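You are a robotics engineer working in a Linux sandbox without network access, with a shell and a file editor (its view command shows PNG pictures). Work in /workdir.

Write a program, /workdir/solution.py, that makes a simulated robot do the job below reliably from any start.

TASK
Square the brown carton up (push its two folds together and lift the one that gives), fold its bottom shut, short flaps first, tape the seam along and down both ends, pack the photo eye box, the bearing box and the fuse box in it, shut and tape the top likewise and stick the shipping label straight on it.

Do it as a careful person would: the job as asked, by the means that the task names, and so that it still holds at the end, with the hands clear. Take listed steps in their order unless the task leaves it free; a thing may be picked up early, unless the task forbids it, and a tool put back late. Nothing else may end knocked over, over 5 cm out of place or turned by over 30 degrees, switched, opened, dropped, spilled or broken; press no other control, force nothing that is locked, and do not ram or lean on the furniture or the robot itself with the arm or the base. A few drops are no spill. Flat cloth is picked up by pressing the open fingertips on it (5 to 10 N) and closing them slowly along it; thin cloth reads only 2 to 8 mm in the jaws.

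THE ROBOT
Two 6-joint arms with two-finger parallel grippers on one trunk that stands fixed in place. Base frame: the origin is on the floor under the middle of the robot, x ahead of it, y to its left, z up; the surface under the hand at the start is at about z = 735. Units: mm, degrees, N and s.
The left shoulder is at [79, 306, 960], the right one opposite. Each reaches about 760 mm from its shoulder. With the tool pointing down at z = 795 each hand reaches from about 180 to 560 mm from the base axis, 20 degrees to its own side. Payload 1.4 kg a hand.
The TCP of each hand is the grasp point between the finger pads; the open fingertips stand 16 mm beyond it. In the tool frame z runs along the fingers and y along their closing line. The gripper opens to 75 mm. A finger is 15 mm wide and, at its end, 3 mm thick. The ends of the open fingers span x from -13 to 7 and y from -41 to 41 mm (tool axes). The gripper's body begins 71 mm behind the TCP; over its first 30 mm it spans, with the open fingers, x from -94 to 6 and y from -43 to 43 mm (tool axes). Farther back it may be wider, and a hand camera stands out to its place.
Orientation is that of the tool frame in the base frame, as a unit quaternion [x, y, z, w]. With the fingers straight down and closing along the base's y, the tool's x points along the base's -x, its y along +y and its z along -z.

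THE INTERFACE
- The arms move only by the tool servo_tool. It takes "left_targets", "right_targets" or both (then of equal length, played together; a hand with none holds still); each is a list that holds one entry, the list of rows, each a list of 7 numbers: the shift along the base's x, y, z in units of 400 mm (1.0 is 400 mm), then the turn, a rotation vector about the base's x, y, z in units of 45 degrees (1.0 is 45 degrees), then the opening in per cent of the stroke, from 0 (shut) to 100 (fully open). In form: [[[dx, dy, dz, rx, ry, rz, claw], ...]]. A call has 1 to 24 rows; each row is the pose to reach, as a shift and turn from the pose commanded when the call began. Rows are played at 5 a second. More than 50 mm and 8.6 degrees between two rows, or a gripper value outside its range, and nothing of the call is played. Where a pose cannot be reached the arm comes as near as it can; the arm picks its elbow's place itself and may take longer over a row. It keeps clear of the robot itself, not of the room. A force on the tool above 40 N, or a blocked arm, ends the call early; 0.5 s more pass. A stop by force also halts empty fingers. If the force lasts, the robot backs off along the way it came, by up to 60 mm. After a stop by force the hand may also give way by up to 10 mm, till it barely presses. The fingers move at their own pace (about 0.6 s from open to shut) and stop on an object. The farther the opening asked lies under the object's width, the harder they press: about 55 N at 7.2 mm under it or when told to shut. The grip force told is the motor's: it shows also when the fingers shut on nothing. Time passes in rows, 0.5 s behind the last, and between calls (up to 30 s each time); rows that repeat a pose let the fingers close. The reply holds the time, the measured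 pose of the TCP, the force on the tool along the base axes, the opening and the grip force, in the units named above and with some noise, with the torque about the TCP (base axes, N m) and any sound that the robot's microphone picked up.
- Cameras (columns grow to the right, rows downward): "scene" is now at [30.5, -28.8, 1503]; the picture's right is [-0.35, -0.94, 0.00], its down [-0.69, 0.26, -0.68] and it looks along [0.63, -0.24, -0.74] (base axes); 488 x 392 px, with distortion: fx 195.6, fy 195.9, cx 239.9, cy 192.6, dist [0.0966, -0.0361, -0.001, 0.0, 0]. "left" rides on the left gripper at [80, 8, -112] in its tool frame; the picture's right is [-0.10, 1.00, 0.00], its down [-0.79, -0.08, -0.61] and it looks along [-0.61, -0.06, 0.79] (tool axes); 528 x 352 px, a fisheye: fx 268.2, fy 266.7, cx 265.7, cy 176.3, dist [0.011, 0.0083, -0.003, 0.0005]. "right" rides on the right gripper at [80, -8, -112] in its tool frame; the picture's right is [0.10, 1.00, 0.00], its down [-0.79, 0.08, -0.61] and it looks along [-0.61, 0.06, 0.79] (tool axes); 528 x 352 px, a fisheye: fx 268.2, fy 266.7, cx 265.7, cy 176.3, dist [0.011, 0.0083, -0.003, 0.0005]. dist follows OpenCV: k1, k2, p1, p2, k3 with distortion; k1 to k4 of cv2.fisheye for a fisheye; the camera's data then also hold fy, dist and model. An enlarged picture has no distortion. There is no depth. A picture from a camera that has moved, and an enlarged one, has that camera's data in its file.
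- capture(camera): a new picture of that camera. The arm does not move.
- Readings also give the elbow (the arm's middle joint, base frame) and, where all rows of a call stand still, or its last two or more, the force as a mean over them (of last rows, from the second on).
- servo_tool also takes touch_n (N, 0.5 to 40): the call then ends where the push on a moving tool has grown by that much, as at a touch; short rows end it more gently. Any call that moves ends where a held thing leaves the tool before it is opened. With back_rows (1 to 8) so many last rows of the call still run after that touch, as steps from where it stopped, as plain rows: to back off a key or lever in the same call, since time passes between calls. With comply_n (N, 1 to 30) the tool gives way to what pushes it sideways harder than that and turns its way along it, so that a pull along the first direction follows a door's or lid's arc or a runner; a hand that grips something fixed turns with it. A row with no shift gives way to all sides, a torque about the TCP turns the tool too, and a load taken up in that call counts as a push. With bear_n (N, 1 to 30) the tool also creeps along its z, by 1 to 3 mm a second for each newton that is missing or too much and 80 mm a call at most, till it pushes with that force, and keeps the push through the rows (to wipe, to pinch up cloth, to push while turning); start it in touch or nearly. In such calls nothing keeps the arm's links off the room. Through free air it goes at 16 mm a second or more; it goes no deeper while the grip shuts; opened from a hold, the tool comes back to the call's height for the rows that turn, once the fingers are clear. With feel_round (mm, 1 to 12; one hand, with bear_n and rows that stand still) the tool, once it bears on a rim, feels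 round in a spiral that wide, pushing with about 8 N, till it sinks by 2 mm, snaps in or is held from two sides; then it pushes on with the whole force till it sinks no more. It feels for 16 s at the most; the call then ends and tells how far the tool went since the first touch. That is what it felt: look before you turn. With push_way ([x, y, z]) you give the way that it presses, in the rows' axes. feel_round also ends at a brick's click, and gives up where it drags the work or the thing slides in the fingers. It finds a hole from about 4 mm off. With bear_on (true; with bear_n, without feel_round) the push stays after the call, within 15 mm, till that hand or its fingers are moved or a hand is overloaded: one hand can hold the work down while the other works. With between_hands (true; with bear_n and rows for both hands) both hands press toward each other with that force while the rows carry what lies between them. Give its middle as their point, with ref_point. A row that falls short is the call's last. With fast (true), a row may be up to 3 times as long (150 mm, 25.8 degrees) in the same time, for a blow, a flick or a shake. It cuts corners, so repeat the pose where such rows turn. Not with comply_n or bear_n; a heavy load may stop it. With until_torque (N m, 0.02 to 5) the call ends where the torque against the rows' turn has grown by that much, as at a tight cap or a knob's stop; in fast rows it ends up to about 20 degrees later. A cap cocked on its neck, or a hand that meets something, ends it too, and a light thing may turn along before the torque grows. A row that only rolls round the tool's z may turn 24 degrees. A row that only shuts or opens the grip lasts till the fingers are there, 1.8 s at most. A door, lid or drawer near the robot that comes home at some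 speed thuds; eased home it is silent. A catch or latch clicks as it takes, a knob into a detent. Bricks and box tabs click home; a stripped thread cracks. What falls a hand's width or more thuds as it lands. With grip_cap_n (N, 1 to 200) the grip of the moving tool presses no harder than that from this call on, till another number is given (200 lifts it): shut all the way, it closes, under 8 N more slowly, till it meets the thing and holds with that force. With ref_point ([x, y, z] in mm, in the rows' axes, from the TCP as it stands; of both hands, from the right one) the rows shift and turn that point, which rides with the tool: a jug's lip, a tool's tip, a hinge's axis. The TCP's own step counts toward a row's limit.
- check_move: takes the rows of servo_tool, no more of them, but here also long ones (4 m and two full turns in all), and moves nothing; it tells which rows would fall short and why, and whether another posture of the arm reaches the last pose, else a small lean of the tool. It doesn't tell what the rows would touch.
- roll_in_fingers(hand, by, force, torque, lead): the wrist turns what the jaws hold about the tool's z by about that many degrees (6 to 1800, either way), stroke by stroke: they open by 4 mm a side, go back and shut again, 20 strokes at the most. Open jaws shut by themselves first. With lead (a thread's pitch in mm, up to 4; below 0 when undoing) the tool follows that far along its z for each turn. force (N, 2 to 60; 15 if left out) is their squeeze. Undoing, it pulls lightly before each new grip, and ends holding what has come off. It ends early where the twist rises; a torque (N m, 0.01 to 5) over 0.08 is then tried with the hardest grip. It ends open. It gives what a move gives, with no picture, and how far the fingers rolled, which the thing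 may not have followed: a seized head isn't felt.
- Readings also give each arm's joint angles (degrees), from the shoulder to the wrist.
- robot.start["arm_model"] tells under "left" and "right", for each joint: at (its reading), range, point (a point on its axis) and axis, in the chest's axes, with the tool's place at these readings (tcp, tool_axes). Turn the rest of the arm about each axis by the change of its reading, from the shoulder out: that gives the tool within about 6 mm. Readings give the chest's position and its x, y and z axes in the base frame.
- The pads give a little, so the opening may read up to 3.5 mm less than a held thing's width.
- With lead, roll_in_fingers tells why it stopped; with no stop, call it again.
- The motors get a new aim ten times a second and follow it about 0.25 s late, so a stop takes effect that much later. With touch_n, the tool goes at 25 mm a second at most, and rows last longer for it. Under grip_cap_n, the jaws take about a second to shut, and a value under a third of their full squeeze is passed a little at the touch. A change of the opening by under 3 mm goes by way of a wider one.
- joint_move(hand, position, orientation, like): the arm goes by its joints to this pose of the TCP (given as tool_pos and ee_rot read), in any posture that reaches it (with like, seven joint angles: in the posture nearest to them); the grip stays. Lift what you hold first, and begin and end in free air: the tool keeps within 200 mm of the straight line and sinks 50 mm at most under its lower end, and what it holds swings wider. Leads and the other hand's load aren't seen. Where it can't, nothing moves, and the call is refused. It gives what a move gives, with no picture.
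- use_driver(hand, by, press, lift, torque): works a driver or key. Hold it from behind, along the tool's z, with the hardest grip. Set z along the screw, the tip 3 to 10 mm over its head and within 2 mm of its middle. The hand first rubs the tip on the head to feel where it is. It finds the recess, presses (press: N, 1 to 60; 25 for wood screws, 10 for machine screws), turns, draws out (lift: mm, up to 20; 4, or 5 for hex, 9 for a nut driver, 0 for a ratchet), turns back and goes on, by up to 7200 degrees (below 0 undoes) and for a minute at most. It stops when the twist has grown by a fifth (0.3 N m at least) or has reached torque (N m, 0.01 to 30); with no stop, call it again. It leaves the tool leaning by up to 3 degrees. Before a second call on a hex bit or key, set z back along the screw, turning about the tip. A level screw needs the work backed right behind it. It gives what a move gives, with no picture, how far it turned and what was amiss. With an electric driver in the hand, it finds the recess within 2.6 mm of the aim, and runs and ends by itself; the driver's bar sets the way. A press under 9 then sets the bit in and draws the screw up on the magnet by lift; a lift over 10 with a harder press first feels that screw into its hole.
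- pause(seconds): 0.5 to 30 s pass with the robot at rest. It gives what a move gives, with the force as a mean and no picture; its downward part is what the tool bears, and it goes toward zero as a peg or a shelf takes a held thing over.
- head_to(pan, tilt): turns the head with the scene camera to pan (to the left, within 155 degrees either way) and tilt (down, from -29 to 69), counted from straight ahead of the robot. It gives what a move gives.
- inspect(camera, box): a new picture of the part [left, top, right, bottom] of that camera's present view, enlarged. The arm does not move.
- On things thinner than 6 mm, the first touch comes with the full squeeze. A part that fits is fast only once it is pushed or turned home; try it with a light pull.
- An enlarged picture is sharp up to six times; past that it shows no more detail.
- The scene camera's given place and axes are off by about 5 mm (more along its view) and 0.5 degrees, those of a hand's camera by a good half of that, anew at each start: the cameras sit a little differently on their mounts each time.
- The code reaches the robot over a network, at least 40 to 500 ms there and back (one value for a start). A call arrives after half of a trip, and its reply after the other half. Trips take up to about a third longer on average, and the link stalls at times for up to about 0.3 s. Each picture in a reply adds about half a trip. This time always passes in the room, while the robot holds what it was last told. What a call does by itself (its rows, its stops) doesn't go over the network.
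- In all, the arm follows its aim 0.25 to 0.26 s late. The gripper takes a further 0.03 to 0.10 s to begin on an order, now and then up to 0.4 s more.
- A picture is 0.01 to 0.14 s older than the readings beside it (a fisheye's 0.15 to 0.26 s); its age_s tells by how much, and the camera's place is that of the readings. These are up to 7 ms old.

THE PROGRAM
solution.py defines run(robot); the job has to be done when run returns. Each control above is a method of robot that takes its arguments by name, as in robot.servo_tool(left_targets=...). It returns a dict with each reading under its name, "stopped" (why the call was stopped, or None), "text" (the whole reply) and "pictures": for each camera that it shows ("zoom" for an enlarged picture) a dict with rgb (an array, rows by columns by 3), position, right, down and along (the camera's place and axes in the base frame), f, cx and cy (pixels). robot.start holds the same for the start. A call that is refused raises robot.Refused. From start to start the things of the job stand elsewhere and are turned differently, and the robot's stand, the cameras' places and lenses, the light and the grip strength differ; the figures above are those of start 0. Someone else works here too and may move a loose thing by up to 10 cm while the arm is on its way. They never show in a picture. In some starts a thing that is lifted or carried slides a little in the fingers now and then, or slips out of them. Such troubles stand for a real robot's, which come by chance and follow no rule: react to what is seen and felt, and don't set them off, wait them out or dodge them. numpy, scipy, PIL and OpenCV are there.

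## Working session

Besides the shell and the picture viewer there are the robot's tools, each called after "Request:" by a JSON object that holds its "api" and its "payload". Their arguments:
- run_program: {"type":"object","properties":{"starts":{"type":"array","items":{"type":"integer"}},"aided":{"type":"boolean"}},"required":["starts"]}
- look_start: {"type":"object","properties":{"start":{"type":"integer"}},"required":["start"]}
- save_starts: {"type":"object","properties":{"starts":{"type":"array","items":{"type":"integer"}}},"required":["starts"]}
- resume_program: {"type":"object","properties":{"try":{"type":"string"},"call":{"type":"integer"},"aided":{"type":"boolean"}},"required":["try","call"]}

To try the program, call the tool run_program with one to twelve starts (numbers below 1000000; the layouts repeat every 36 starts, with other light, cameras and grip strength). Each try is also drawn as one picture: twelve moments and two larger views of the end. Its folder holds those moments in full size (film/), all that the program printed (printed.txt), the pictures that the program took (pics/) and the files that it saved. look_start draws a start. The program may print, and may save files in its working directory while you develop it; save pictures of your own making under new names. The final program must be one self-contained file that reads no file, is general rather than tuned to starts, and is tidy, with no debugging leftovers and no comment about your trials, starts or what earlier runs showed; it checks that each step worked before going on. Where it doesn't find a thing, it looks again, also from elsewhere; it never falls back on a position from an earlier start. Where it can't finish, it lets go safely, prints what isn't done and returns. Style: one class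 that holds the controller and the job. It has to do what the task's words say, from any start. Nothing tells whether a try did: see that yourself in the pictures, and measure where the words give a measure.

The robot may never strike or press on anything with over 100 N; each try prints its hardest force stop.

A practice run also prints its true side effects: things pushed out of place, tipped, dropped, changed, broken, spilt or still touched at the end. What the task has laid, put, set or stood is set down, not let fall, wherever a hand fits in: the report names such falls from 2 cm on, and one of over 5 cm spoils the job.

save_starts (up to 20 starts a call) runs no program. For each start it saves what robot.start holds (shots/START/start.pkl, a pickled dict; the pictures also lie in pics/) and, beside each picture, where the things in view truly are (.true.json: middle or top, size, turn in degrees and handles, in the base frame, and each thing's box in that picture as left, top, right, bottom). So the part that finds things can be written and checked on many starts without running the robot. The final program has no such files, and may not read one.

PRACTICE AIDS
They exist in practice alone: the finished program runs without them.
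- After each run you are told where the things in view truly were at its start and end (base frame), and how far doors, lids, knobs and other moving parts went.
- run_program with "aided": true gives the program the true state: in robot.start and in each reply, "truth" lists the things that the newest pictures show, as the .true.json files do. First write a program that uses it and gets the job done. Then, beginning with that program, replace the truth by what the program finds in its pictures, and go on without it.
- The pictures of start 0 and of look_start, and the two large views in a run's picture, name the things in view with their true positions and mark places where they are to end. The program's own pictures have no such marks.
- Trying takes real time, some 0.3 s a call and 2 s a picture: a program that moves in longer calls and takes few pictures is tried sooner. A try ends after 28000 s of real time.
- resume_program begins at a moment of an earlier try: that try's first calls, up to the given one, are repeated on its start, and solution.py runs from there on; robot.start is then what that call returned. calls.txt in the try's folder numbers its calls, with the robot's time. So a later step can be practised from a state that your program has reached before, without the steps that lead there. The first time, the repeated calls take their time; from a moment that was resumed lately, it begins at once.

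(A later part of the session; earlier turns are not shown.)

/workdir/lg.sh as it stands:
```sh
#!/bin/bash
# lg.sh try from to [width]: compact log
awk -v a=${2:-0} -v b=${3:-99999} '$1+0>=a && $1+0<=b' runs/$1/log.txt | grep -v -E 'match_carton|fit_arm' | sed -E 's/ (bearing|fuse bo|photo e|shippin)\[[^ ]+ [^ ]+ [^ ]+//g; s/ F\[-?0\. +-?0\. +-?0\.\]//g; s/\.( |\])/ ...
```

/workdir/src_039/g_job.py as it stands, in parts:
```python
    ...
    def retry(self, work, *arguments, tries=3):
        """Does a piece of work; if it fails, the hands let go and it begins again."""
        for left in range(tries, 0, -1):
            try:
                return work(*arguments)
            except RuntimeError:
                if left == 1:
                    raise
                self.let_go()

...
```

```bash
cd /workdir; for s in 28 30 25 3 12 11 19 27 4 8 16 34; do echo "== $s $(grep HOLDS runs/040_start$s/log.txt)"; grep -E '====|let_go|STOP|REFUSED|REACH' runs/040_start$s/log.txt | sed -E 's/ +/ /g; s/RuntimeError: //; s/\(the readings.*//; s/; the commanded.*//' | grep -v -E '==== (0|1) ' | cut -c1-130; done
```

```text
== 28    0    0    0 HOLDS 18.0 11.0
 88 126 7 ==== 2 square the carton up
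 135 280 58 let_go the hand did not get round the photo eye box
 155 325 59 let_go the carton does not go where it is needed
 159 332 59 ==== 2 square the carton up
 176 396 65 ==== 3 stand it bottom up
 186 425 67 ==== 4 fold the short flaps of the bottom
 195 456 68 ==== 5 fold the long flaps and tape the seam of the bottom
 210 500 73 let_go the long flaps do not shut
 214 514 73 ==== 5 fold the long flaps and tape the seam of the bottom
 232 569 79 let_go the long flaps do not lie flat
 236 581 79 ==== 5 fold the long flaps and tape the seam of the bottom
 256 645 90 REACH right hand out of reach, approached as far as the arm can: row 17 (row 17: the arm would meet the other arm; sho
 258 647 90 let_go a pose was out of reach
== 30    0    0    0 HOLDS 8.0 7.0
 73 137 6 ==== 2 square the carton up
 111 257 20 ==== 3 stand it bottom up
 121 291 22 ==== 4 fold the short flaps of the bottom
 129 319 23 ==== 5 fold the long flaps and tape the seam of the bottom
 144 370 28 let_go the long flaps do not shut
 148 385 28 ==== 5 fold the long flaps and tape the seam of the bottom
 204 589 55 let_go the carton does not go where it is needed
 208 597 55 ==== 5 fold the long flaps and tape the seam of the bottom
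 264 805 82 let_go the carton does not go where it is needed
== 25    0    0    0 HOLDS 12.0 11.0
 72 116 6 ==== 2 square the carton up
 81 141 11 let_go the photo eye box is not in the fingers
 138 299 28 ==== 3 stand it bottom up
 149 330 30 ==== 4 fold the short flaps of the bottom
 158 360 31 ==== 5 fold the long flaps and tape the seam of the bottom
 210 502 37 ==== 6 lay it on end
 219 530 40 ==== 7 set it upright
 228 558 41 ==== 8 bring it within reach
 229 558 47 ==== 9 pack the photo eye box
 243 593 48 ==== 10 pack the bearing box
 258 624 48 ==== 11 pack the fuse box
 274 657 49 ==== 12 fold the short flaps of the top
 292 710 51 ==== 13 fold the long flaps and tape the seam of the top
 348 849 57 let_go the tape does not run
 358 874 57 ==== 13 fold the long flaps and tape the seam of the top
 401 1015 77 let_go the carton does not go where it is needed
 405 1022 77 ==== 13 fold the long flaps and tape the seam of the top
 453 1191 98 let_go the carton does not go where it is needed
== 3    0    0    0 HOLDS 12.0 11.0
 73 121 6 ==== 2 square the carton up
 83 146 11 STOP servo_tool stopped in row 8 (left hand): the held thing left the tool
 85 148 11 let_go stopped in row 8 (left hand): the held thing left the tool
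 133 284 21 ==== 3 stand it bottom up
 144 317 22 ==== 4 fold the short flaps of the bottom
 148 329 23 STOP servo_tool stopped in row 21 (right hand): the held thing left the tool
 155 351 23 ==== 5 fold the long flaps and tape the seam of the bottom
 217 516 31 ==== 6 lay it on end
 227 548 33 ==== 7 set it upright
 238 580 34 ==== 8 bring it within reach
 247 601 43 ==== 9 pack the photo eye box
 279 674 45 ==== 10 pack the bearing box
 295 706 46 ==== 11 pack the fuse box
 330 786 47 ==== 12 fold the short flaps of the top
 343 820 49 STOP servo_tool stopped in row 20 (right hand): the held thing left the tool
 350 842 49 ==== 13 fold the long flaps and tape the seam of the top
 407 989 56 let_go the tape does not run
 421 1034 57 ==== 13 fold the long flaps and tape the seam of the top
 471 1206 74 let_go the carton does not go where it is needed
 475 1213 74 ==== 13 fold the long flaps and tape the seam of the top
 532 1413 93 let_go the carton does not go where it is needed
== 12    0    0    0 HOLDS 8.0 7.0
 71 139 6 ==== 2 square the carton up
 110 271 22 ==== 3 stand it bottom up
 120 305 23 ==== 4 fold the short flaps of the bottom
 124 317 24 STOP servo_tool stopped in row 20 (right hand): the held thing left the tool
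 132 338 25 ==== 5 fold the long flaps and tape the seam of the bottom
 201 538 36 let_go the seam is not taped
 205 547 36 ==== 5 fold the long flaps and tape the seam of the bottom
 261 766 66 let_go the carton does not go where it is needed
 265 775 66 ==== 5 fold the long flaps and tape the seam of the bottom
 277 816 73 REACH 1223.9]
 279 818 73 let_go a pose was out of reach
== 11    0    0    0 HOLDS 18.0 4.0
 71 119 6 ==== 2 square the carton up
 82 157 11 STOP servo_tool stopped in row 14 (left hand): the arm was blocked (hand on something outside)
 84 159 11 let_go stopped in row 14 (left hand): the arm was blocked (hand on something outside)
 89 174 12 ==== 2 square the carton up
 99 204 17 STOP servo_tool stopped in row 14 (left hand): the arm was blocked (hand on something outside)
 101 206 17 let_go stopped in row 14 (left hand): the arm was blocked (hand on something outside)
 106 221 17 ==== 2 square the carton up
 116 252 23 STOP servo_tool stopped in row 14 (left hand): the arm was blocked (hand on something outside)
 118 254 23 let_go stopped in row 14 (left hand): the arm was blocked (hand on something outside)
== 19    0    0    0 HOLDS 12.0 7.0
 71 115 6 ==== 2 square the carton up
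 98 218 25 STOP servo_tool stopped in row 15 (left hand): the arm was blocked (hand on something outside)
 100 220 25 let_go stopped in row 15 (left hand): the arm was blocked (hand on something outside)
 105 234 25 ==== 2 square the carton up
 115 262 29 STOP servo_tool stopped in row 15 (left hand): the arm was blocked
 117 263 29 let_go stopped in row 15 (left hand): the arm was blocked
 121 275 29 ==== 2 square the carton up
 169 441 57 STOP servo_tool stopped in row 15 (left hand): the arm was blocked
 171 443 57 let_go stopped in row 15 (left hand): the arm was blocked
== 27    0    0    0 HOLDS 8.0 7.0
 69 102 6 ==== 2 square the carton up
 92 170 16 REACH h: 0.0
 94 171 16 let_go a pose was out of reach
 98 184 16 ==== 2 square the carton up
 123 272 28 ==== 3 stand it bottom up
 138 308 30 ==== 4 fold the short flaps of the bottom
 147 328 31 let_go the flap is not in the fingers
 151 338 31 ==== 4 fold the short flaps of the bottom
 170 388 33 let_go the flap is not in the fingers
 175 402 33 ==== 4 fold the short flaps of the bottom
 185 432 34 ==== 5 fold the long flaps and tape the seam of the bottom
 191 449 38 STOP servo_tool stopped in row 24 (right hand): the arm was blocked
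 193 451 38 let_go stopped in row 24 (right hand): the arm was blocked
 210 506 41 STOP servo_tool stopped in row 13 (right hand): the force on the tool passed its limit at 40 N 
 212 508 41 let_go stopped in row 13 (right hand): the force on the tool passed its limit at 40 N 
 217 519 41 ==== 5 fold the long flaps and tape the seam of the bottom
 226 546 44 STOP servo_tool stopped in row 12 (right hand): the force on the tool passed its limit at 40 N 
 228 548 44 let_go stopped in row 12 (right hand): the force on the tool passed its limit at 40 N 
 233 560 44 ==== 5 fold the long flaps and tape the seam of the bottom
 242 588 47 STOP servo_tool stopped in row 15 (right hand): the force on the tool passed its limit at 40 N 
 244 589 47 let_go stopped in row 15 (right hand): the force on the tool passed its limit at 40 N 
== 4    0    0    0 HOLDS 18.0 7.0
 70 113 6 ==== 2 square the carton up
 123 262 23 ==== 3 stand it bottom up
 134 293 25 ==== 4 fold the short flaps of the bottom
 138 303 26 STOP servo_tool stopped in row 20 (left hand): the held thing left the tool
 141 307 26 STOP servo_tool stopped in row 1 (right hand): the held thing left the tool
 148 324 26 ==== 5 fold the long flaps and tape the seam of the bottom
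 151 328 26 let_go the right hand has no way there
 155 336 26 ==== 5 fold the long flaps and tape the seam of the bottom
 158 340 26 let_go the right hand has no way there
 162 349 26 ==== 5 fold the long flaps and tape the seam of the bottom
 165 352 27 let_go the right hand has no way there
== 8    0    0    0 HOLDS 8.0 7.0
 70 113 6 ==== 2 square the carton up
 110 232 22 ==== 3 stand it bottom up
 121 264 24 ==== 4 fold the short flaps of the bottom
 125 275 25 STOP servo_tool stopped in row 20 (right hand): the held thing left the tool
 128 278 25 STOP servo_tool stopped in row 1 (left hand): the held thing left the tool
 131 281 25 STOP servo_tool stopped in row 1 (left hand): the held thing left the tool
 134 284 25 STOP servo_tool stopped in row 1 (left hand): the held thing left the tool
 141 302 25 ==== 5 fold the long flaps and tape the seam of the bottom
 196 448 32 let_go the seam is not taped
 200 456 32 ==== 5 fold the long flaps and tape the seam of the bottom
 250 625 62 let_go the carton does not go where it is needed
 254 632 62 ==== 5 fold the long flaps and tape the seam of the bottom
 306 815 94 let_go the carton does not go where it is needed
== 16    0    0    0 HOLDS 8.0 7.0
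 71 121 6 ==== 2 square the carton up
 94 208 18 ==== 3 stand it bottom up
 98 219 20 REACH .0]
 100 220 20 REFUSED joint_move it found no way there; nothing moved
 100 220 20 let_go a pose was out of reach
 105 238 20 ==== 3 stand it bottom up
 109 249 21 REACH .0]
 111 251 21 let_go a pose was out of reach
 116 269 21 ==== 3 stand it bottom up
 126 299 23 ==== 4 fold the short flaps of the bottom
 130 311 24 STOP servo_tool stopped in row 21 (left hand): the held thing left the tool
 138 332 24 ==== 5 fold the long flaps and tape the seam of the bottom
 200 505 34 STOP servo_tool stopped in row 3 (left hand): the arm was blocked (hand on something outside)
 202 507 34 let_go stopped in row 3 (left hand): the arm was blocked (hand on something outside)
 212 535 34 ==== 5 fold the long flaps and tape the seam of the bottom
 236 608 37 let_go the tape does not run
 250 655 37 ==== 5 fold the long flaps and tape the seam of the bottom
 292 798 49 STOP servo_tool stopped in row 24 (left hand): the arm was blocked (hand on something outside)
 294 800 49 let_go stopped in row 24 (left hand): the arm was blocked (hand on something outside)
== 34    0    0    0 HOLDS 18.0 11.0
 71 119 6 ==== 2 square the carton up
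 124 272 23 ==== 3 stand it bottom up
 135 305 24 ==== 4 fold the short flaps of the bottom
 143 335 25 ==== 5 fold the long flaps and tape the seam of the bottom
 166 400 32 let_go the long flaps do not shut
 170 415 32 ==== 5 fold the long flaps and tape the seam of the bottom
 225 602 55 let_go the carton does not go where it is needed
 229 610 55 ==== 5 fold the long flaps and tape the seam of the bottom
 235 625 57 let_go the flap is not in the fingers
```

```bash
cd /workdir && cat src/d_ways.py
```

```text
# ---------------------------------------------------------------- room for the arms
# What is in the way is a list of blocks, each given by its eight corners.

def pairs(*balls):
    return [(x, side * y, z, radius, side * opens) for x, y, z, radius, opens in balls for side in (1, -1)]


# Balls round a hand: middle, radius and the share of the opening that they move by.
FINGER_BALLS = np.array(pairs((-3, 1, -4, 4, .5), (-12, 1, -36, 7, .5)))
HAND_BALLS = np.array(pairs((-15, 13, -74, 13, .5), (-66, 13, -76, 13, .5), (-4, 33, -99, 10, 0), (-84, 33, -99, 10, 0),
                            (-78, 20, -135, 16, 0))
                      + [(-44, 0, -135, 34, 0), (-44, 0, -182, 36, 0), (80, 0, -128, 18, 0), (35, 0, -145, 8, 0)])
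HAND_BLOCKS = [block((-30, 7), (-12, 12), (-50, 0)), block((-94, 6), (-45, 45), (-220, -70)),
               block((0, 98), (-18, 18), (-150, -110))]
TRUNK = [block((-85, 125), (-415, 415), (600, 895)), block((-70, 50), (-60, 60), (895, 1600)),
         block((15, 105), (255, 345), (895, 1000)), block((15, 105), (-345, -255), (895, 1000))]
UPPER_ARM_BLOCK = block((-45, 45), (-45, 45), (0, UPPER_ARM + 40))
HULLS = {'label': [block((-34, 86), (-61, 61), (0, FEEDER_HEIGHT)), block((-58, -34), (-39, 39), (0, FEEDER_HEIGHT))],
         'tape gun': [block((-153, -10), (-30, -6), (0, 47)), block((-16, 165), (-63, 62), (0, 58))],
         'leaflet': [carry(LEAFLET_FACE, block((0, 295), (-215, 215), (-80, 5)))],
         **{name: [box_shape(name)[0][1]] for name in BOXES}}

# What a hand holds: its weight, its centre of gravity, the point that it presses with, and balls round it.
Load = namedtuple('Load', 'weight centre point balls')
EMPTY = Load(0., 0 * Z, 0 * Z, np.empty((0, 5)))


def load_of(grip, weight, centre, point, balls):
    """A load from a thing's own points and the hand's pose on it."""
    balls = np.array(balls, float)
    centre, point, *middles = carry(inverse(grip), np.vstack([centre, point, balls[:, :3]]))
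    return Load(weight, centre, point, np.column_stack([middles, balls[:, 3], 0 * balls[:, 3]]))


def bounds(shape):
    corners = np.concatenate([corners for _, corners in shape])
    return block(*zip(corners.min(0), corners.max(0)))


def floor_balls(hull):
    """Balls that fill the ground under a block."""
    radius = min(25, *(hull[7] - hull[0])[:2] / 2)
    xs, ys = (np.linspace(low + radius, high - radius, 1 + int((high - low) / 2 / radius))
              for low, high in zip(hull[0, :2], hull[7, :2]))
    return block(xs, ys, [radius]), radius


def hand_balls(poses, widths, balls):
    return carry(poses, balls[:, :3] + np.multiply.outer(widths, np.outer(balls[:, 4], Y)))


def gap(points, corners):
    """How far points are from a block; negative inside it."""
    edges = corners[[4, 2, 1]] - corners[0]
    axes = edges / length(edges)[:, None]
    local = axes @ points.reshape(-1, 3).T - (axes @ corners.mean(0))[:, None]
    beyond = abs(local) - length(edges)[:, None] / 2
    outside = np.sqrt((np.maximum(beyond, 0) ** 2).sum(0))
    return (outside + np.minimum(beyond.max(0), 0)).reshape(points.shape[:-1])


def dread(margin, scale):
    """The cost of a margin: 20 where none is left, and rising evenly from a little beyond that."""
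    short = -margin / scale
    return 20 * np.exp(np.minimum(short, 1)) * np.maximum(short, 1)


def search(cost, start, spread, count=70, rounds=5):
    """Random search round start; cost takes a stack of values. Gives the best values and their cost."""
    random = np.random.default_rng(0)
    best = np.array([start], float)
    costs = cost(best)
    for k in range(rounds):
        trials = best[random.integers(len(best), size=count)] + random.normal(size=(count, len(start))) * spread / 1.9 ** k
        best, costs = np.vstack([best, trials]), np.r_[costs, cost(trials)]
        best, costs = best[np.argsort(costs)[:4]], np.sort(costs)[:4]
    return best[0], costs[0]


# ---------------------------------------------------------------- ways of a hand
# Each point of a way has a pose, an opening, the force to exert, and the share of the carton's move
# that is done by then. An action is a list of options, each a cost and the ways of its phases.
# Actions are given in the frame of the thing that they work on.

Way = namedtuple('Way', 'poses widths forces shares')
MIRROR = np.diag([1., -1, 1, 1])
ACROSS = turn(Z, 90)                                 # brings the hands to the carton's short walls


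def way(poses, widths=0., forces=0 * Z, shares=0.):
    count = np.broadcast_shapes((1,), poses.shape[:-2], np.shape(widths), np.shape(forces)[:-1], np.shape(shares))
    return Way(np.broadcast_to(poses, count + (4, 4)), np.broadcast_to(widths, count),
               np.broadcast_to(forces, count + (3,)), np.broadcast_to(shares, count))


def chain(ways):
    return Way(*map(np.concatenate, zip(*ways)))


def part(whole, index):
    return Way(*(field[index] for field in whole))


def split(whole, *cuts):
    return [part(whole, slice(first, last)) for first, last in zip((0, *cuts), (*cuts, None))]


def moved(frame, whole):
    return whole._replace(poses=frame @ whole.poses, forces=direct(frame, whole.forces))


def sided(hand, whole):
    """A way that is given for the left side, on this hand's side."""
    return whole if hand == 'left' else moved(MIRROR, whole._replace(poses=whole.poses @ MIRROR))


def between(start, goal, shares):
    """Frames on the table, these shares of the way from one place to another."""
    start, goal = np.asarray(start)[..., None, :], np.asarray(goal)[..., None, :]
    return on_table(*np.moveaxis(start + np.asarray(shares)[:, None] * (goal - start), -1, 0))


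def columns(*rows):
    return np.array(rows, float).T


def vectors(x, y, z):
    return np.stack(np.broadcast_arrays(x, y, z), -1)


def aim(azimuth, tilt, roll=0):
    """Fingers that point down, tilted toward azimuth; without roll the camera is under them."""
    return turn(Z, azimuth) @ turn(Y, -tilt) @ DOWN @ turn(Z, roll)


def styles(*choices):
    """Each choice maps its values to their costs."""
    for style in itertools.product(*choices):
        yield sum(choice[value] for choice, value in zip(choices, style)), style


def clear_of(blocks, action, scale=3, most=40):
    """The options of an action in which the hand itself keeps clear of these blocks."""
    options = []
    for cost, phases in action:
        whole = chain(phases)
        balls = hand_balls(whole.poses, whole.widths, HAND_BALLS)
        cost += sum(dread((gap(balls, corners) - HAND_BALLS[:, 3]).min(), scale) for corners in blocks) / 4
        if cost < most:
            options.append((cost, phases))
    return options


def touching(points, forces, shares=0.):
    """Shut fingertips, held in any way, go to these points."""
    return [(cost, [way(shift(*np.transpose(points)) @ aim(*style), 0, forces, shares)])
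            for cost, style in styles(dict.fromkeys(range(0, 360, 30), 0), {20: 0, 40: 1, 50: 3}, {0: 0, 75: 1, -75: 1})
            if style[1] < 45 or style[2]]


def sliding(x, y, height, force=6):
    """Presses on a thing and takes it along."""
    rise, push, shares = columns((50, 0, 0), (5, 0, 0), (0, 1, 0), *((0, 1, k / 6) for k in range(1, 7)),
                                 (0, 1, 1), (0, 1, 1), (3, 0, 1), (50, 0, 1))
    return touching(vectors(x, y, height + rise), np.outer(-force * push, Z), shares)


def dragging(middle):
    """Pinches a standing long flap and takes the carton along."""
    rise, width, shares = columns((75, 30, 0), (0, 30, 0), (0, 0, 0), *((0, 0, k / 10) for k in range(1, 11)),
                                  (0, 30, 1), (75, 30, 1))
    return [(cost, split(way(turn(Z, flap) @ shift(x, -CARTON_WIDTH / 2 - BOARD / 2, middle + 90 + rise) @ aim(roll, lean),
                             width, shares=shares), 2, 3, 13, 14))
            for cost, (flap, roll, lean, x) in styles({0: 0, 180: 0}, {0: 0, 180: 0}, {15: 0, -15: 0, 0: 0, 30: 1, -30: 1},
                                                      {0: 0, 55: 1, -55: 1})]


def squaring(hand, pusher, corner, height=8.5):
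    """One hand stays at the lower fold; the other pushes the far fold up, over to its stop and lets it spring back.

    The folded carton gives only if shut fingertips push at the very hinge, at about this height.
    Once it has risen, they open and take the fold between them.
    """
    folded = corner < 10
    if folded:
        angle, push = columns(*[(FLAT, 0)] * 5, (FLAT, 4), (FLAT, 9), (FLAT, 14), (FLAT, 19), (3, 22), (6, 22), (10, 22),
                              (15, 21), (20, 19), (26, 15), (32, 10), (38, 6), (45, 4), (60, 3), (75, 3), (90, 3.5),
                              (102, 4), (112, 4))
    else:
        angle = np.r_[[corner] * 4, np.linspace(corner, 112, 19)]
        push = np.interp(angle - corner, (0, 20), (0, 4)) / sin(np.clip(angle, 30, 90))
    angle = np.r_[angle, 112, 112, 120, 126, 132, 137, 125, 112, 100, 88, 75, 60, 60]
    push = np.r_[push, 4.7, 4.7, [4.] * 4, [0.] * 7]
    out, up = CARTON_LENGTH / 2 + 148 * cos(angle), height - 5.6 + 148 * sin(angle)
    slope = np.r_[bearing(out + 107.5, up - 1.5)[:23], [70] * 13]
    forces, width = vectors(0, -push * cos(slope), -push * sin(slope)), 0
    if hand == pusher:
        tilt = np.interp(angle, (0, 60, 90, 150), (28, 43, 43, 15))
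        width = np.interp(np.arange(36), (17, 19), (0 if folded else 16, 16))
        out[[0, 1, 2, 3, 4, -1]] += 22, 22, 22, 14, -2, 30
        up[:4] += (70, 0, 1 - height, 0) if folded else (70, 20, 20, 12)
        up[-3:] += 16, 42, 75
        forces[8:23, 2] += .5
    else:
        tilt, forces = np.interp(angle, (45, 105), (28, 50))[:25], forces[:25]
        out, up = np.r_[[130] * 3, 119, 110, [107.5] * 18, 170, 220], np.r_[70, 9, 1, [1.5] * 20, 15, 70]
        forces[3:, 2], forces[23:] = -1, 0
    forces[2, 2] = -2.5 * folded
    action = []
    for cost, (azimuth, least, roll) in styles({0: 0, 15: .5, -15: .5, 30: 2, -30: 2, 45: 5},
                                               {0: 0, 40: 2} if hand == pusher else {0: 0, 40: 1, 50: 3}, {90: 0, -90: 0}):
        whole = way(shift(0, out, up) @ aim(azimuth - 90, np.maximum(tilt, least), roll), width, forces)
        action.append((cost, split(moved(ACROSS, sided(hand, whole)), 2, 3, 5, 9, 16, 23, 25, 29)))
    return action


def tipping(hand, frame, half, before, after):
    """Open fingertips squeeze the carton's middle and tip it a quarter turn away from the robot.

    half is its half width between the hands, before and after are the heights of its middle.
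    """
    angles = np.linspace(0, 90, 13)
    out, up, angle, push = columns((45, before + 45, 15, 0), (18, before, 0, 0), (2, before, 0, 0), (1, before, 0, 7),
                                   *((1, 9 + before * cos(a) + after * sin(a), .92 * a, 7) for a in angles),
                                   (1, after, 83, 7), (1, after, 83, 0), (30, after + 5, 70, 0), (50, after + 70, 55, 0))
    forces = vectors(0, -push, .7 * (push > 0))
    shares = np.r_[[0] * 4, angles / 90, [1] * 4]
    return [(cost, split(moved(frame, sided(hand, way(shift(0, half + out, up) @ turn(Y, first + angle) @ aim(cone - 90, 90, roll),
                                                      48, forces, shares))), 2, 4, 17))
            for cost, (cone, first, roll) in styles({34: 0, 44: 1, 54: 4}, {30: 0, 15: 0, 45: 0, 60: 0, 0: 0}, {90: 0, -90: 0})]


# The quarter turns: the frame, the half width between the hands, and the heights of the carton's middle.
STAND_UP = ACROSS, CARTON_LENGTH / 2 + BOARD, CARTON_WIDTH / 2 + BOARD, UPSIDE_DOWN
LAY_ON_END = shift(), CARTON_WIDTH / 2 + BOARD, UPSIDE_DOWN, CARTON_LENGTH / 2 + BOARD
SET_UPRIGHT = shift(), CARTON_WIDTH / 2 + BOARD, CARTON_LENGTH / 2 + BOARD, UPRIGHT


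def flap_point(half, hinge, angle, radius, off):
    """The y and z of a point outside the left flap, and the way into that flap."""
    inward = vectors(0, -cos(angle), -sin(angle))
    return (half - radius * sin(angle) + (BOARD + off) * cos(angle),
            hinge + radius * cos(angle) + (BOARD + off) * sin(angle), inward)


def creasing(hand, middle):
    """One finger folds a short flap in, and the other pinches it against its wall, so that it stays level."""
    angle, off = columns((0, 35), (0, 10), *((a, 1.5) for a in (0, 15, 30, 50, 70, 90, 110, 120, 130, 140, 150, 162)),
                         *((a, 6.5) for a in (140, 125, 110, 90, 70, 50)), (50, 45))
    tilt, back = np.interp(angle, (0, 90, 140), (28, 22, 16)), off > 2
    y, z, inward = flap_point(CARTON_LENGTH / 2, middle + HALF_HEIGHTS[1], angle, np.interp(angle, (0, 60, 155), (56, 52, 50)), off)
    z[0] += 40
    pinch = (CARTON_LENGTH / 2 - y + 1.9 + 8 * (angle < 145)) / cos(tilt)
    width = np.minimum(75, pinch + (75 - pinch) * np.interp(angle, (110, 140), (1, 0)) + 10 * back)
    forces = inward * (np.interp(angle, (0, 60, 140, 150), (0, 3.5, 4, 0)) * ~back)[:, None]
    action = [(cost, split(moved(ACROSS, sided(hand, way(shift(x, y, z) @ turn(X, -tilt) @ shift(y=width / 2 + 1.5) @ aim(0, lean, roll),
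                                                         width, forces))), 2, 14))
              for cost, (lean, roll, x) in styles({8: 0, -5: 0, 20: 1, 32: 3}, {0: 0, 180: 0}, {-35: 0, -15: 0, 10: 0, 35: 0, 55: 1})]
    return clear_of([corners for _, corners in placed(shift(z=middle), carton_shape())[1::6]], action, most=6)


def folding(hand, middle):
    """Shut fingertips fold a long flap down, and later leave it."""
    angle, radius, off, push = columns((0, 85, 50, 0), (0, 55, 10, 0), *((a, 55, 4, a / 10) for a in range(0, 41, 10)),
                                       *((a, 50, 2, 6) for a in range(50, 91, 10)), (60, 55, 12, 0), (30, 70, 40, 0))
    y, z, inward = flap_point(CARTON_WIDTH / 2, middle + HALF_HEIGHTS[0], angle, radius, off)
    return [(cost, split(sided(hand, way(shift(0, y, z) @ aim(azimuth - 90, tilt, roll), 0, inward * push[:, None])), 2, 12))
            for cost, (azimuth, tilt, roll) in styles({0: 0, 20: .5, -20: .5, 40: 2}, {38: 0, 50: 1}, {90: 0, -90: 0})]


def holding(middle):
    """The left hand holds both long flaps down, at first on the seam and then beside it."""
    top = middle + HALF_HEIGHTS[0] + BOARD
    y, z, push = columns((30, 70, 0), (17, 50, 0), (10, 35, 3), (4, 20, 6), (0, 8, 9), (0, 0, 15), (10, 28, 0))
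    seam = [(cost, split(way(shift(-45, y, top + z) @ aim(azimuth, tilt, roll), 41, np.outer(-push, Z)), 6))
            for cost, (azimuth, tilt, roll) in styles({-48: 0, -38: .5, -28: 2, -58: 2}, {40: 0, 47: 2, 30: 2}, {0: 0})]
    x, y, z, push = columns((-40, 80, 45, 0), (0, 66, 8, 0), (0, 66, 0, 14), (0, 66, 8, 0), (0, 110, 70, 0))
    side = [(cost, split(way(shift(x, y, top + z) @ aim(azimuth, tilt, roll), 0, np.outer(-push, Z)), 3))
            for cost, (azimuth, tilt, roll) in styles({-65: 0, -80: 0, -50: 2}, {48: 0, 40: 2}, {0: 0, 45: .5, -45: .5})]
    return seam, side


def gun_grip(tilt, x):
    """The hand's pose on the handle of the tape gun."""
    return shift(x, -18, -2) @ aim(0, tilt) @ shift(z=TIP)


def gun_load(grip):
    return load_of(grip, 5., (10, -3, -3), ROLLER, [(38, 8.5, 0, 56), (*ROLLER, 28), (-135, -18, 0, 20), (-80, -18, 0, 20)])


def taping(middle, grip):
    """The roller goes up the far wall, along the seam and down the near wall, where the blade cuts.

    It presses on the walls and the top, and hardly at all round the edges.
    """
    wall, top = CARTON_LENGTH / 2 + BOARD + ROLLER_RADIUS, BOARD + ROLLER_RADIUS + 2
    first, last = (-49, -46) if middle == UPRIGHT else (-58, -52)
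    x, z, handle, push, press = columns(
        (wall + 30, 30, 70, 0, 0), (wall + 18, first, 76, 0, 0),
        (wall, first, 76, -2, 0), (wall, first, 76, -6, 0), (wall, first, 76, -6, 0), (wall, -28, 76, -6, 0),
        (wall, -10, 76, -6, 0), (wall, -10, 76, -6, 0),
        (wall, -10, 76, -1, 0), (wall, 5, 74, -1, 0), (119, 16, 72, 0, 1), (102, top, 70, 0, 1),
        (102, top, 70, 0, 8), (102, top, 70, 0, 8), (65, top, 70, 0, 9),
        (20, top, 65, 0, 9), (-40, top, 55, 0, 9), (-80, top, 47, 0, 8), (-97, top, 45, 0, 7), (-97, top, 45, 0, 7),
        (-100, top, 45, 0, 1), (-120, 19, 43, 0, 0), (-133, 4, 43, 0, 0),
        (-132, -26, 43, 0, 1), (-wall, -26, 43, 2, 1), (-wall, -26, 43, 5.5, 1), (-wall, -26, 43, 5.5, 1),
        (-wall, -38, 43, 5.5, 1), (-wall, last, 43, 5.5, 1),
        (-wall, last, 50, 2.5, 1), (-wall, last, 55, 2.5, 1), (-wall, last, 60, 2.5, 1), (-wall, last, 64, 3.5, 1),
        (-wall, last + 6, 70, 3.5, 1),
        (-140, last - 4, 50, 0, 0), (-152, -38, 48, 0, 0), (-152, 25, 48, 0, 0))
    poses = shift(x, 0, middle + HALF_HEIGHTS[0] + z) @ turn(Y, handle) @ turn(X, 90) @ shift(*-ROLLER) @ grip
    return [(0, split(way(poses, 0, vectors(push, 0, -press)), 2, 8, 15, 23, 29, 34))]


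def taking(grip, width, rise=80):
    """The phases in which a hand comes down on a thing, shuts and lifts it."""
    return split(way(shift(z=np.array([rise, rise / 2, 0, 0, 6, rise])) @ grip, (width, width, width, 0, 0, 0)), 1, 3, 4)


def leaving(poses, width):
    """The phases in which a hand sets a thing down along these poses, opens and goes back."""
    forces = np.outer(np.arange(len(poses)) == len(poses) - 1, -1.5 * Z)
    return [way(poses, 0, forces), way(poses[-1], width), way(poses[-2::-1], width)]


def box_grip(name, lean, x):
    return shift(x, 0, BOXES[name][1][2] - 16) @ aim(0, lean)


def box_load(name, grip):
    long, wide, high = BOXES[name][1]
    return load_of(grip, 1., Z * high / 2, 0 * Z, [(x, 0, high / 2, wide / 2) for x in ((wide - long) / 2, (long - wide) / 2)])


def picking(name, grip):
    long, wide, high = BOXES[name][1]
    return [(cost, taking(turn(Z, yaw) @ shift(z=high / 2) @ turn(X, side) @ shift(z=-high / 2) @ grip, min(75, wide + 22)))
            for cost, (yaw, side) in styles(dict.fromkeys(range(0, 360, 90 if long == wide else 180), 0),
                                            {0: 0, 10: 3, -10: 3})]


def putting(name, grip):
    return [(0, leaving(shift(z=np.array([70, 10, 0])) @ grip, BOXES[name][1][1] + 16))]


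# Where the boxes go in the carton: out of reach of the short flaps when these are creased.
BERTHS = {'photo eye box': (0, 36), 'bearing box': (-34, -35), 'fuse box': (34, -33)}


def packing(name, grip):
    """Lowers a box to its berth, leaning toward the carton's middle to keep the fingers off the wall."""
    (x, y), wide = BERTHS[name], BOXES[name][1][1]
    up, inside, eased = columns((200, .3, 1), (150, .4, .6), (100, .7, .2), (55, 1, 0), (14, 1, 0), (0, 1, 0))
    action = []
    for cost, (yaw, side, (ease_x, ease_y)) in styles({0: 0, 180: 0}, {13: 0, 18: .5}, {
            (0, 0): 0, (25, 0): 1, (-25, 0): 1, (0, 22): 1, (0, -22): 1}):
        poses = (shift(x, y * inside, 2 * BOARD + wide / 2 * sin(side) + up) @ turn(Y, ease_x * eased)
                 @ turn(X, np.sign(y) * side * inside + ease_y * eased) @ turn(Z, yaw) @ grip)
        action.append((cost, leaving(poses, wide + 8)))
    walls = [carry(turn(Z, 90 * k), block((half, 400), (-400, 400), (0, UPRIGHT + HALF_HEIGHTS[0] + FLAP)))
             for k, half in enumerate((CARTON_LENGTH / 2, CARTON_WIDTH / 2) * 2)]
    return clear_of(walls[1::2], clear_of(walls[::2], action, 7, 5), 2, 9)


def label_grip(slant, roll):
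    """A level pinch, about the point where it holds the label."""
    return turn(Z, slant) @ aim(0, 90, roll)


def peeling(grip):
    x, z, width = columns((-110, 60, 34), (-92, 10, 34), (-67, 0, 34), (-43, -1, 34), (-43, -1, 0), (-47, 15, 0), (-67, 45, 0),
                          (-117, 100, 0))
    return [(0, split(way(shift(x, 0, FEEDER_HEIGHT + z) @ turn(Y, 20) @ grip, width), 1, 4, 5))]


def sticking(frame, grip):
    """Lays the label's far end down and then, when that is held, the end in the fingers."""
    x, z, width = columns((-19, 95, 0), (-21, 50, 0), (-35, 30, 0), (-42, 9, 0), (-42, 9, 10), (-73, 15, 10), (-85, 40, 10))
    return [(cost, split(way(frame @ shift(x, 0, z) @ turn(Y, pitch) @ grip, width), 1, 3, 4, 5))
            for cost, (pitch,) in styles({23: 0, 33: 1.5, 43: 4})]


def pinning(frame):
    """Holds the label's far end down, and later leaves it."""
    z, push = columns((60, 0), (15, 0), (0, 5), (0, 5), (60, 0))
    return [(cost, split(whole, 4)) for cost, (whole,) in touching(carry(frame, vectors(45, 0, z)), np.outer(-push, Z))]


def dabbing(frame):
    """Presses the label on, spot by spot; rubbing would drag the carton."""
    spots = [(45, 0), (15, 0), (-15, 0), (-45, 0)]
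    x, y, z, push = columns((*spots[0], 60, 0), *((*spot, z, push) for spot in spots for z, push in ((12, 0), (0, 6), (0, 6), (12, 0))),
                            (*spots[-1], 60, 0))
    return touching(carry(frame, vectors(x, y, z)), np.outer(-push, Z))
```

```bash
cd /workdir && ./lg.sh 040_start28 176 214 200; echo; ./lg.sh 040_start30 121 175 200
```

```text
 176 396 65 measure_corner: 92.3 [379.8 -80.3 -96.4] Bw=88 brown c[394, -79, 737]y-97t0 lw=92 rw=92
 176 396 65 ==== 3 stand it bottom up
 177 396 65 measure: 0 [379.9 -80.3 -96.4] Bw=88 brown c[394, -79, 737]y-97t0 lw=92 rw=92
 179 406 66 l [394 50 813] e[2 -1 1] w48 | r [365 -211 813] e[0 -1 1] w48
 180 408 66 l [393 33 813] e[2 4 -1] F[-1 -7 1] w48 | r [367 -194 813] e[3 -4 1] F[1 7 1] w48
 182 416 66 l [393 33 870] e[-1 3 5] F[-1 -7 1] w48 | r [367 -194 870] e[2 -5 -1] F[1 7 1] w48
 183 419 66 l [398 82 931] e[-0 -1 -1] w48 | r [362 -243 931] e[1 -0 -2] w48
 186 425 67 measure: 0 [381.4 -80.1 -95.9] Bw=93 brown c[315, -69, 861]y-94t90 lw=87 rw=87
 186 425 67 ==== 4 fold the short flaps of the bottom
 187 425 67 measure: 0 [381.1 -80.2 -95.9] Bw=93 brown c[315, -69, 861]y-94t90 lw=87 rw=87
 189 431 68 l [363 80 946] e[0 -0 3] w75 | r [330 -234 946] e[1 -0 1] w75
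 190 435 68 l [357 25 859] e[1 3 8] w23 | r [336 -178 859] e[1 -1 8] w23
 192 449 68 l [360 59 963] e[1 -0 -3] w75 | r [332 -212 963] e[-2 1 -3] w75
 195 456 68 measure: 0 [384.9 -80.3 -97 ] Bw=92 brown c[318, -69, 861]y-95t90 lbf=94 lw=88 rbf=94 rw=88
 195 456 68 ==== 5 fold the long flaps and tape the seam of the bottom
 196 456 68 measure: 0 [384.1 -80.2 -97 ] Bw=92 brown c[318, -69, 861]y-95t90 lbf=94 lw=88 rbf=94 rw=88
 198 460 68 refind: tape gun [423.4 -537.2 10.7] true ([440.0, -536.0, 764.0], 10.0, 0)
 198 460 71 drag [384.1 -80.2 83 ] -> [382.4 -71 9.6]
 201 472 71 r [308 -71 951] e[0 -2 -0] w30
 202 475 71 r [308 -71 951] e[-1 -1 0] w3
 203 480 71 r [370 5 951] e[-3 -3 1] w3
 204 482 71 r [370 5 951] e[-2 -2 1] w30
 205 483 71 r [370 5 1026] e[-1 -0 3] w30
 207 488 71 measure: 0 [379.9 -72.2 10.1] Bw=92 brown c[382, 6, 861]y-170t90 lbf=94 rbf=94 rw=88
 209 495 73 l [364 15 967] e[-0 2 2] w0 | r [395 -159 967] e[0 -0 -0] w0
 210 500 73 l [375 -48 917] e[-4 17 -3] F[0 -0 -6] w0 | r [384 -97 917] e[9 -26 -6] F[-0 0 -6] w0
 210 500 73 let_go RuntimeError: the long flaps do not shut
 211 503 73 l [372 -30 1032] e[1 1 -1] w12
 212 506 73 r [388 -109 1032] e[-0 -1 -3] w12
 214 514 73 ==== 5 fold the long flaps and tape the seam of the bottom

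 121 291 22 measure: 0 [494.2 -112.1 -93.1] brown c[412, -110, 861]y-92t90 lw=89 rw=89
 121 291 22 ==== 4 fold the short flaps of the bottom
 122 291 22 measure: 0 [494.1 -112.1 -93.1] brown c[412, -110, 861]y-92t90 lw=89 rw=89
 124 298 23 l [468 47 946] e[-0 -0 4] w75 | r [471 -269 946] e[-1 -0 -1] w75
 125 303 23 l [465 -8 859] e[1 1 8] w22 | r [474 -214 859] e[2 -1 9] w23
 127 313 23 l [466 26 963] e[0 -2 -5] w75 | r [472 -247 963] e[-1 -3 -5] w75
 129 319 23 measure: 0 [497 -114.6 -93.7] Bw=91 brown c[416, -112, 861]y-93t90 lbf=93 lw=89 rbf=94 rw=89
 129 319 23 ==== 5 fold the long flaps and tape the seam of the bottom
 130 319 23 measure: 0 [497.1 -114.6 -93.7] Bw=91 brown c[416, -112, 861]y-93t90 lbf=93 lw=89 rbf=94 rw=89
 132 324 23 refind: tape gun [537.9 -581.7 10 ] true ([540.0, -586.0, 764.0], 10.0, 0)
 132 324 25 drag [497.1 -114.6 86.3] -> [441.5 -155.5 -7.5]
 135 339 25 r [421 -110 951] e[-0 -2 -1] w30
 136 342 25 r [421 -110 951] e[-1 -2 1] w3
 137 348 25 r [452 -79 951] e[-4 -2 1] w3
 138 349 25 r [452 -79 951] e[-3 -1 1] w30
 139 351 25 r [452 -79 1026] e[-0 -2 1] w30
 141 357 25 measure: 0 [441 -158.7 -7.4] Bw=91 brown c[449, -86, 861]y173t90 lbf=93 lw=89 rbf=93 rw=89
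 143 364 28 l [452 -71 967] e[0 2 3] w0 | r [430 -246 967] e[0 -2 1] w0
 144 370 28 l [444 -134 917] e[6 35 -4] F[-0 -0 -6] w0 | r [438 -183 917] e[-1 -16 -3] F[0 0 -6] w0
 144 370 28 let_go RuntimeError: the long flaps do not shut
 145 373 28 l [450 -99 1032] e[-19 19 -37] w12
 146 376 28 r [437 -191 1032] e[0 -0 -3] w12
 148 385 28 ==== 5 fold the long flaps and tape the seam of the bottom
 149 385 28 measure: 1 [440.7 -167 -5.9] Bw=92 bbf=51 brown c[451, -94, 861]y174t90 lbf=93 lw=88 rbf=93 rw=88
 151 389 28 refind: tape gun [537.9 -581.6 10 ] true ([540.0, -586.0, 764.0], 10.0, 0)
 151 389 30 slide [440.7 -167 -5.9] -> [448.9 -187.4 -11.9]
 155 409 31 l [376 -120 1015] e[-0 -1 1] w0 | r [522 -254 1015] e[-1 1 0] w0
 157 415 31 measure: 0 [435.2 -144.4 -15.7] Bw=92 bbf=51 brown c[457, -75, 861]y164t90 lbf=93 lw=88 rbf=93 rw=88
 157 415 33 slide [435.2 -144.4 -15.7] -> [438.1 -176.1 -9.3]
 160 431 34 l [362 -113 1015] e[0 2 2] w0 | r [514 -240 1015] e[-2 -0 2] w0
 162 437 34 measure: 0 [430.7 -126.2 -23.4] Bw=92 bbf=48 brown c[460, -59, 861]y157t90 fbf=-2 lbf=93 lw=88 rbf=93 rw=88
 162 437 36 slide [430.7 -126.2 -23.4] -> [444 -169.5 -9.2]
 165 452 37 l [368 -106 1015] e[-1 -0 -5] w0 | r [520 -233 1015] e[-1 -0 -1] w0
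 167 458 37 measure: 0 [430.6 -126.2 -23.4] Bw=92 bbf=48 brown c[460, -59, 861]y157t90 fbf=2 lbf=93 lw=88 rbf=93 rw=88
 167 458 39 slide [430.6 -126.2 -23.4] -> [445.4 -173.5 -9.8]
 170 472 40 l [370 -109 1015] e[1 1 -0] w0 | r [521 -238 1015] e[-1 0 -2] w0
 172 476 40 measure: 0 [430.7 -125.5 -23.8] Bw=92 bbf=48 brown c[461, -59, 861]y157t90 lbf=93 lw=88 rbf=93 rw=88
 172 476 42 slide [430.7 -125.5 -23.8] -> [445.6 -172.7 -9.8]
 175 490 43 l [370 -109 1015] e[-1 0 -1] w0 | r [521 -237 1015] e[-1 -0 -3] w0
```

```bash
cd /workdir && cat src/c_shapes.py | head -110
```

```text
# ---------------------------------------------------------------- the things of the job

BOARD, CARTON_LENGTH, CARTON_WIDTH, FLAP, SLOT = 3.4, 220., 150., 75., 2.6
HALF_HEIGHTS = (51., 47.5, 51., 47.5)               # of the walls; the long ones come first and third
UPRIGHT, UPSIDE_DOWN = 54.4, 126.                    # heights of the carton's middle on its bottom and on its open top
FLAT = 2.2                                           # angle between the walls of the folded carton
BOXES = {'photo eye box': ('blue', (98., 48., 38.)), 'bearing box': ('green', (54., 54., 30.)),
         'fuse box': ('yellow', (66., 40., 26.))}
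LABEL_LENGTH, LABEL_WIDTH, FEEDER_HEIGHT = 114., 76., 75.


def block(xs, ys, zs):
    return np.array(list(itertools.product(xs, ys, zs)), float)


def drum(x, y, radius, zs, sides=24):
    angles = np.arange(sides) * 360 / sides
    return np.concatenate([np.column_stack([x + radius * cos(angles), y + radius * sin(angles), z + 0 * angles])
                           for z in zs])


def placed(pose, shape):
    return [(colour, carry(pose, corners)) for colour, corners in shape]


def carton_shape(corner=90., upper=(0, 0, 0, 0), lower=(0, 0, 0, 0)):
    """The carton round its middle, x along its length; corner is the angle between its walls."""
    parts, across = [], np.array([cos(corner), sin(corner), 0]) * CARTON_WIDTH / 2
    for k, half in enumerate(HALF_HEIGHTS):
        middle, width = (X * CARTON_LENGTH / 2, CARTON_WIDTH) if k % 2 else (-across, CARTON_LENGTH)
        wall = turn(Z, 180 * (k // 2)) @ shift(*middle) @ turn(Z, corner * (k % 2))
        parts.append(carry(wall, block((-width / 2, width / 2), (-BOARD, 0), (-half, half))))
        flap = block((SLOT - width / 2, width / 2 - SLOT), (-BOARD, 0), (0, FLAP))
        parts.append(carry(wall @ shift(z=half) @ turn(X, -upper[k]), flap))
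        parts.append(carry(wall @ turn(Y, 180) @ shift(z=half) @ turn(X, -lower[k]), flap))
    return [('card', corners) for corners in parts]


def lying_shape(corner):
    """The carton on its lower long wall, round that wall's middle; x points to the folding side."""
    rise = shift(cos(corner) * CARTON_WIDTH / 2, 0, BOARD + sin(corner) * CARTON_WIDTH / 2)
    return placed(rise @ turn(X, 90), carton_shape(corner))


def standing(middle, short=0, long=0):
    """The carton with its upper flaps at these angles; middle is UPRIGHT or UPSIDE_DOWN."""
    return placed(shift(z=middle), carton_shape(upper=(long, short) * 2, lower=[90 * (middle == UPRIGHT)] * 4))


ON_END = placed(shift(z=CARTON_LENGTH / 2 + BOARD) @ turn(Y, 90), carton_shape(upper=[90] * 4))


def box_shape(name):
    colour, (long, wide, high) = BOXES[name]
    return [(colour, block((-long / 2, long / 2), (-wide / 2, wide / 2), (0, high)))]


# x points from the free end of the label to its far end
LABEL = [('white', block((-LABEL_LENGTH / 2, LABEL_LENGTH / 2), (-LABEL_WIDTH / 2, LABEL_WIDTH / 2), [FEEDER_HEIGHT]))]


# The tape gun's x runs from its handle to its roller, and its z along the roller.
GUN_REST = 29.                                       # height of its middle when it lies on the table
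ROLLER, ROLLER_RADIUS = np.array([141.5, -50.5, 0]), 12.
GUN = [('red', np.vstack([block((-150, -21.5), (-28.5, -7.5), (-14, 14)), block((-148, -23.5), (-26, -10), (-16, 16))])),
       ('amber', drum(38, 8.5, 53.5, (-24.4, 24.4))), ('black', drum(*ROLLER[:2], 11.5, (-25, 25), 12))]

LEAFLET_FACE = shift(-96.5) @ turn(Y, 29) @ turn(Y, -90)
LEAFLET_PICTURES = np.array([[218, 151, 0], [228, 50, 0], [230, -50, 0], [232, -149, 0], [137, 150, 0], [140, 50, 0],
                             [130, -50, 0], [52, 100, 0], [58, -101, 0]], float)
LEAFLET = [('card', carry(LEAFLET_FACE, drum(x, y, 30, [0], 8))) for x, y, _ in LEAFLET_PICTURES]


def ring(x, y, z, middle=0):
    """Eight points round a rectangle."""
    return np.delete(block((middle - x, middle, middle + x), (-y, 0, y), [z]), 4, 0)


def box_marks(name):
    colour, (long, wide, high) = BOXES[name]
    return [(colour, ring(long / 2 - 4, wide / 2 - 4, high), 1), (colour, ring(long / 2 + 30, wide / 2 + 30, high), -1)]


# What to look for from above: a colour, points of the thing, and whether it shows there or not.
MARKS = {
    'carton': [('card', ring(173, 114, 10, 75), 1), ('card', ring(200, 140, 10, 75), -1)],
    'tape gun': [('amber', drum(38, 8.5, 46, [53], 8), .5), ('red', block((-135, -90, -45, 38), [-16], [45]), .5),
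                 ('red', block((-135, -90), (-75, 40), [45]), -.5), ('amber', drum(38, 8.5, 95, [53], 8), -.5)],
    'label': [('white', ring(42, 28, FEEDER_HEIGHT), 1), ('white', block((0, 35, 70), (-49, 49), [FEEDER_HEIGHT]), -.75),
              ('white', block([72], (-20, 20), [FEEDER_HEIGHT]), -.25)],
    'leaflet': [('card', carry(LEAFLET_FACE, LEAFLET_PICTURES), 1.3),
                ('card', carry(LEAFLET_FACE, LEAFLET_PICTURES + [0, -56, 0]), -.7),
                ('card', carry(LEAFLET_FACE, block((35, 70), (-175, -20, 20, 175), [0])), -.6)],
    **{name: box_marks(name) for name in BOXES}}
SHAPES = {'carton': lying_shape(FLAT), 'tape gun': placed(shift(z=GUN_REST), GUN), 'label': LABEL, 'leaflet': LEAFLET,
          **{name: box_shape(name) for name in BOXES}}


def scan(view, marks, xs, ys, yaws):
    """How well marks fit at best within these ranges, up to about 1, and at which place (x, y, yaw)."""
    step, border = 4, 80
    xs, ys = (np.arange(low - step * border, high + step * border, step) for low, high in (xs, ys))
    maps = {(colour, z): from_above(view, cv2.blur(tint(view, colour), (3, 3)), TABLE + z, xs, ys)
            for colour, z in {(colour, round(z, -1)) for colour, points, _ in marks for z in points[:, 2]}}
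    best = 0., (0., 0., 0.)
    for yaw in yaws:
        score = 0
        for colour, points, weight in marks:
            for x, y, z in carry(turn(Z, yaw), points):
                i, j = round(x / step), round(y / step)
```

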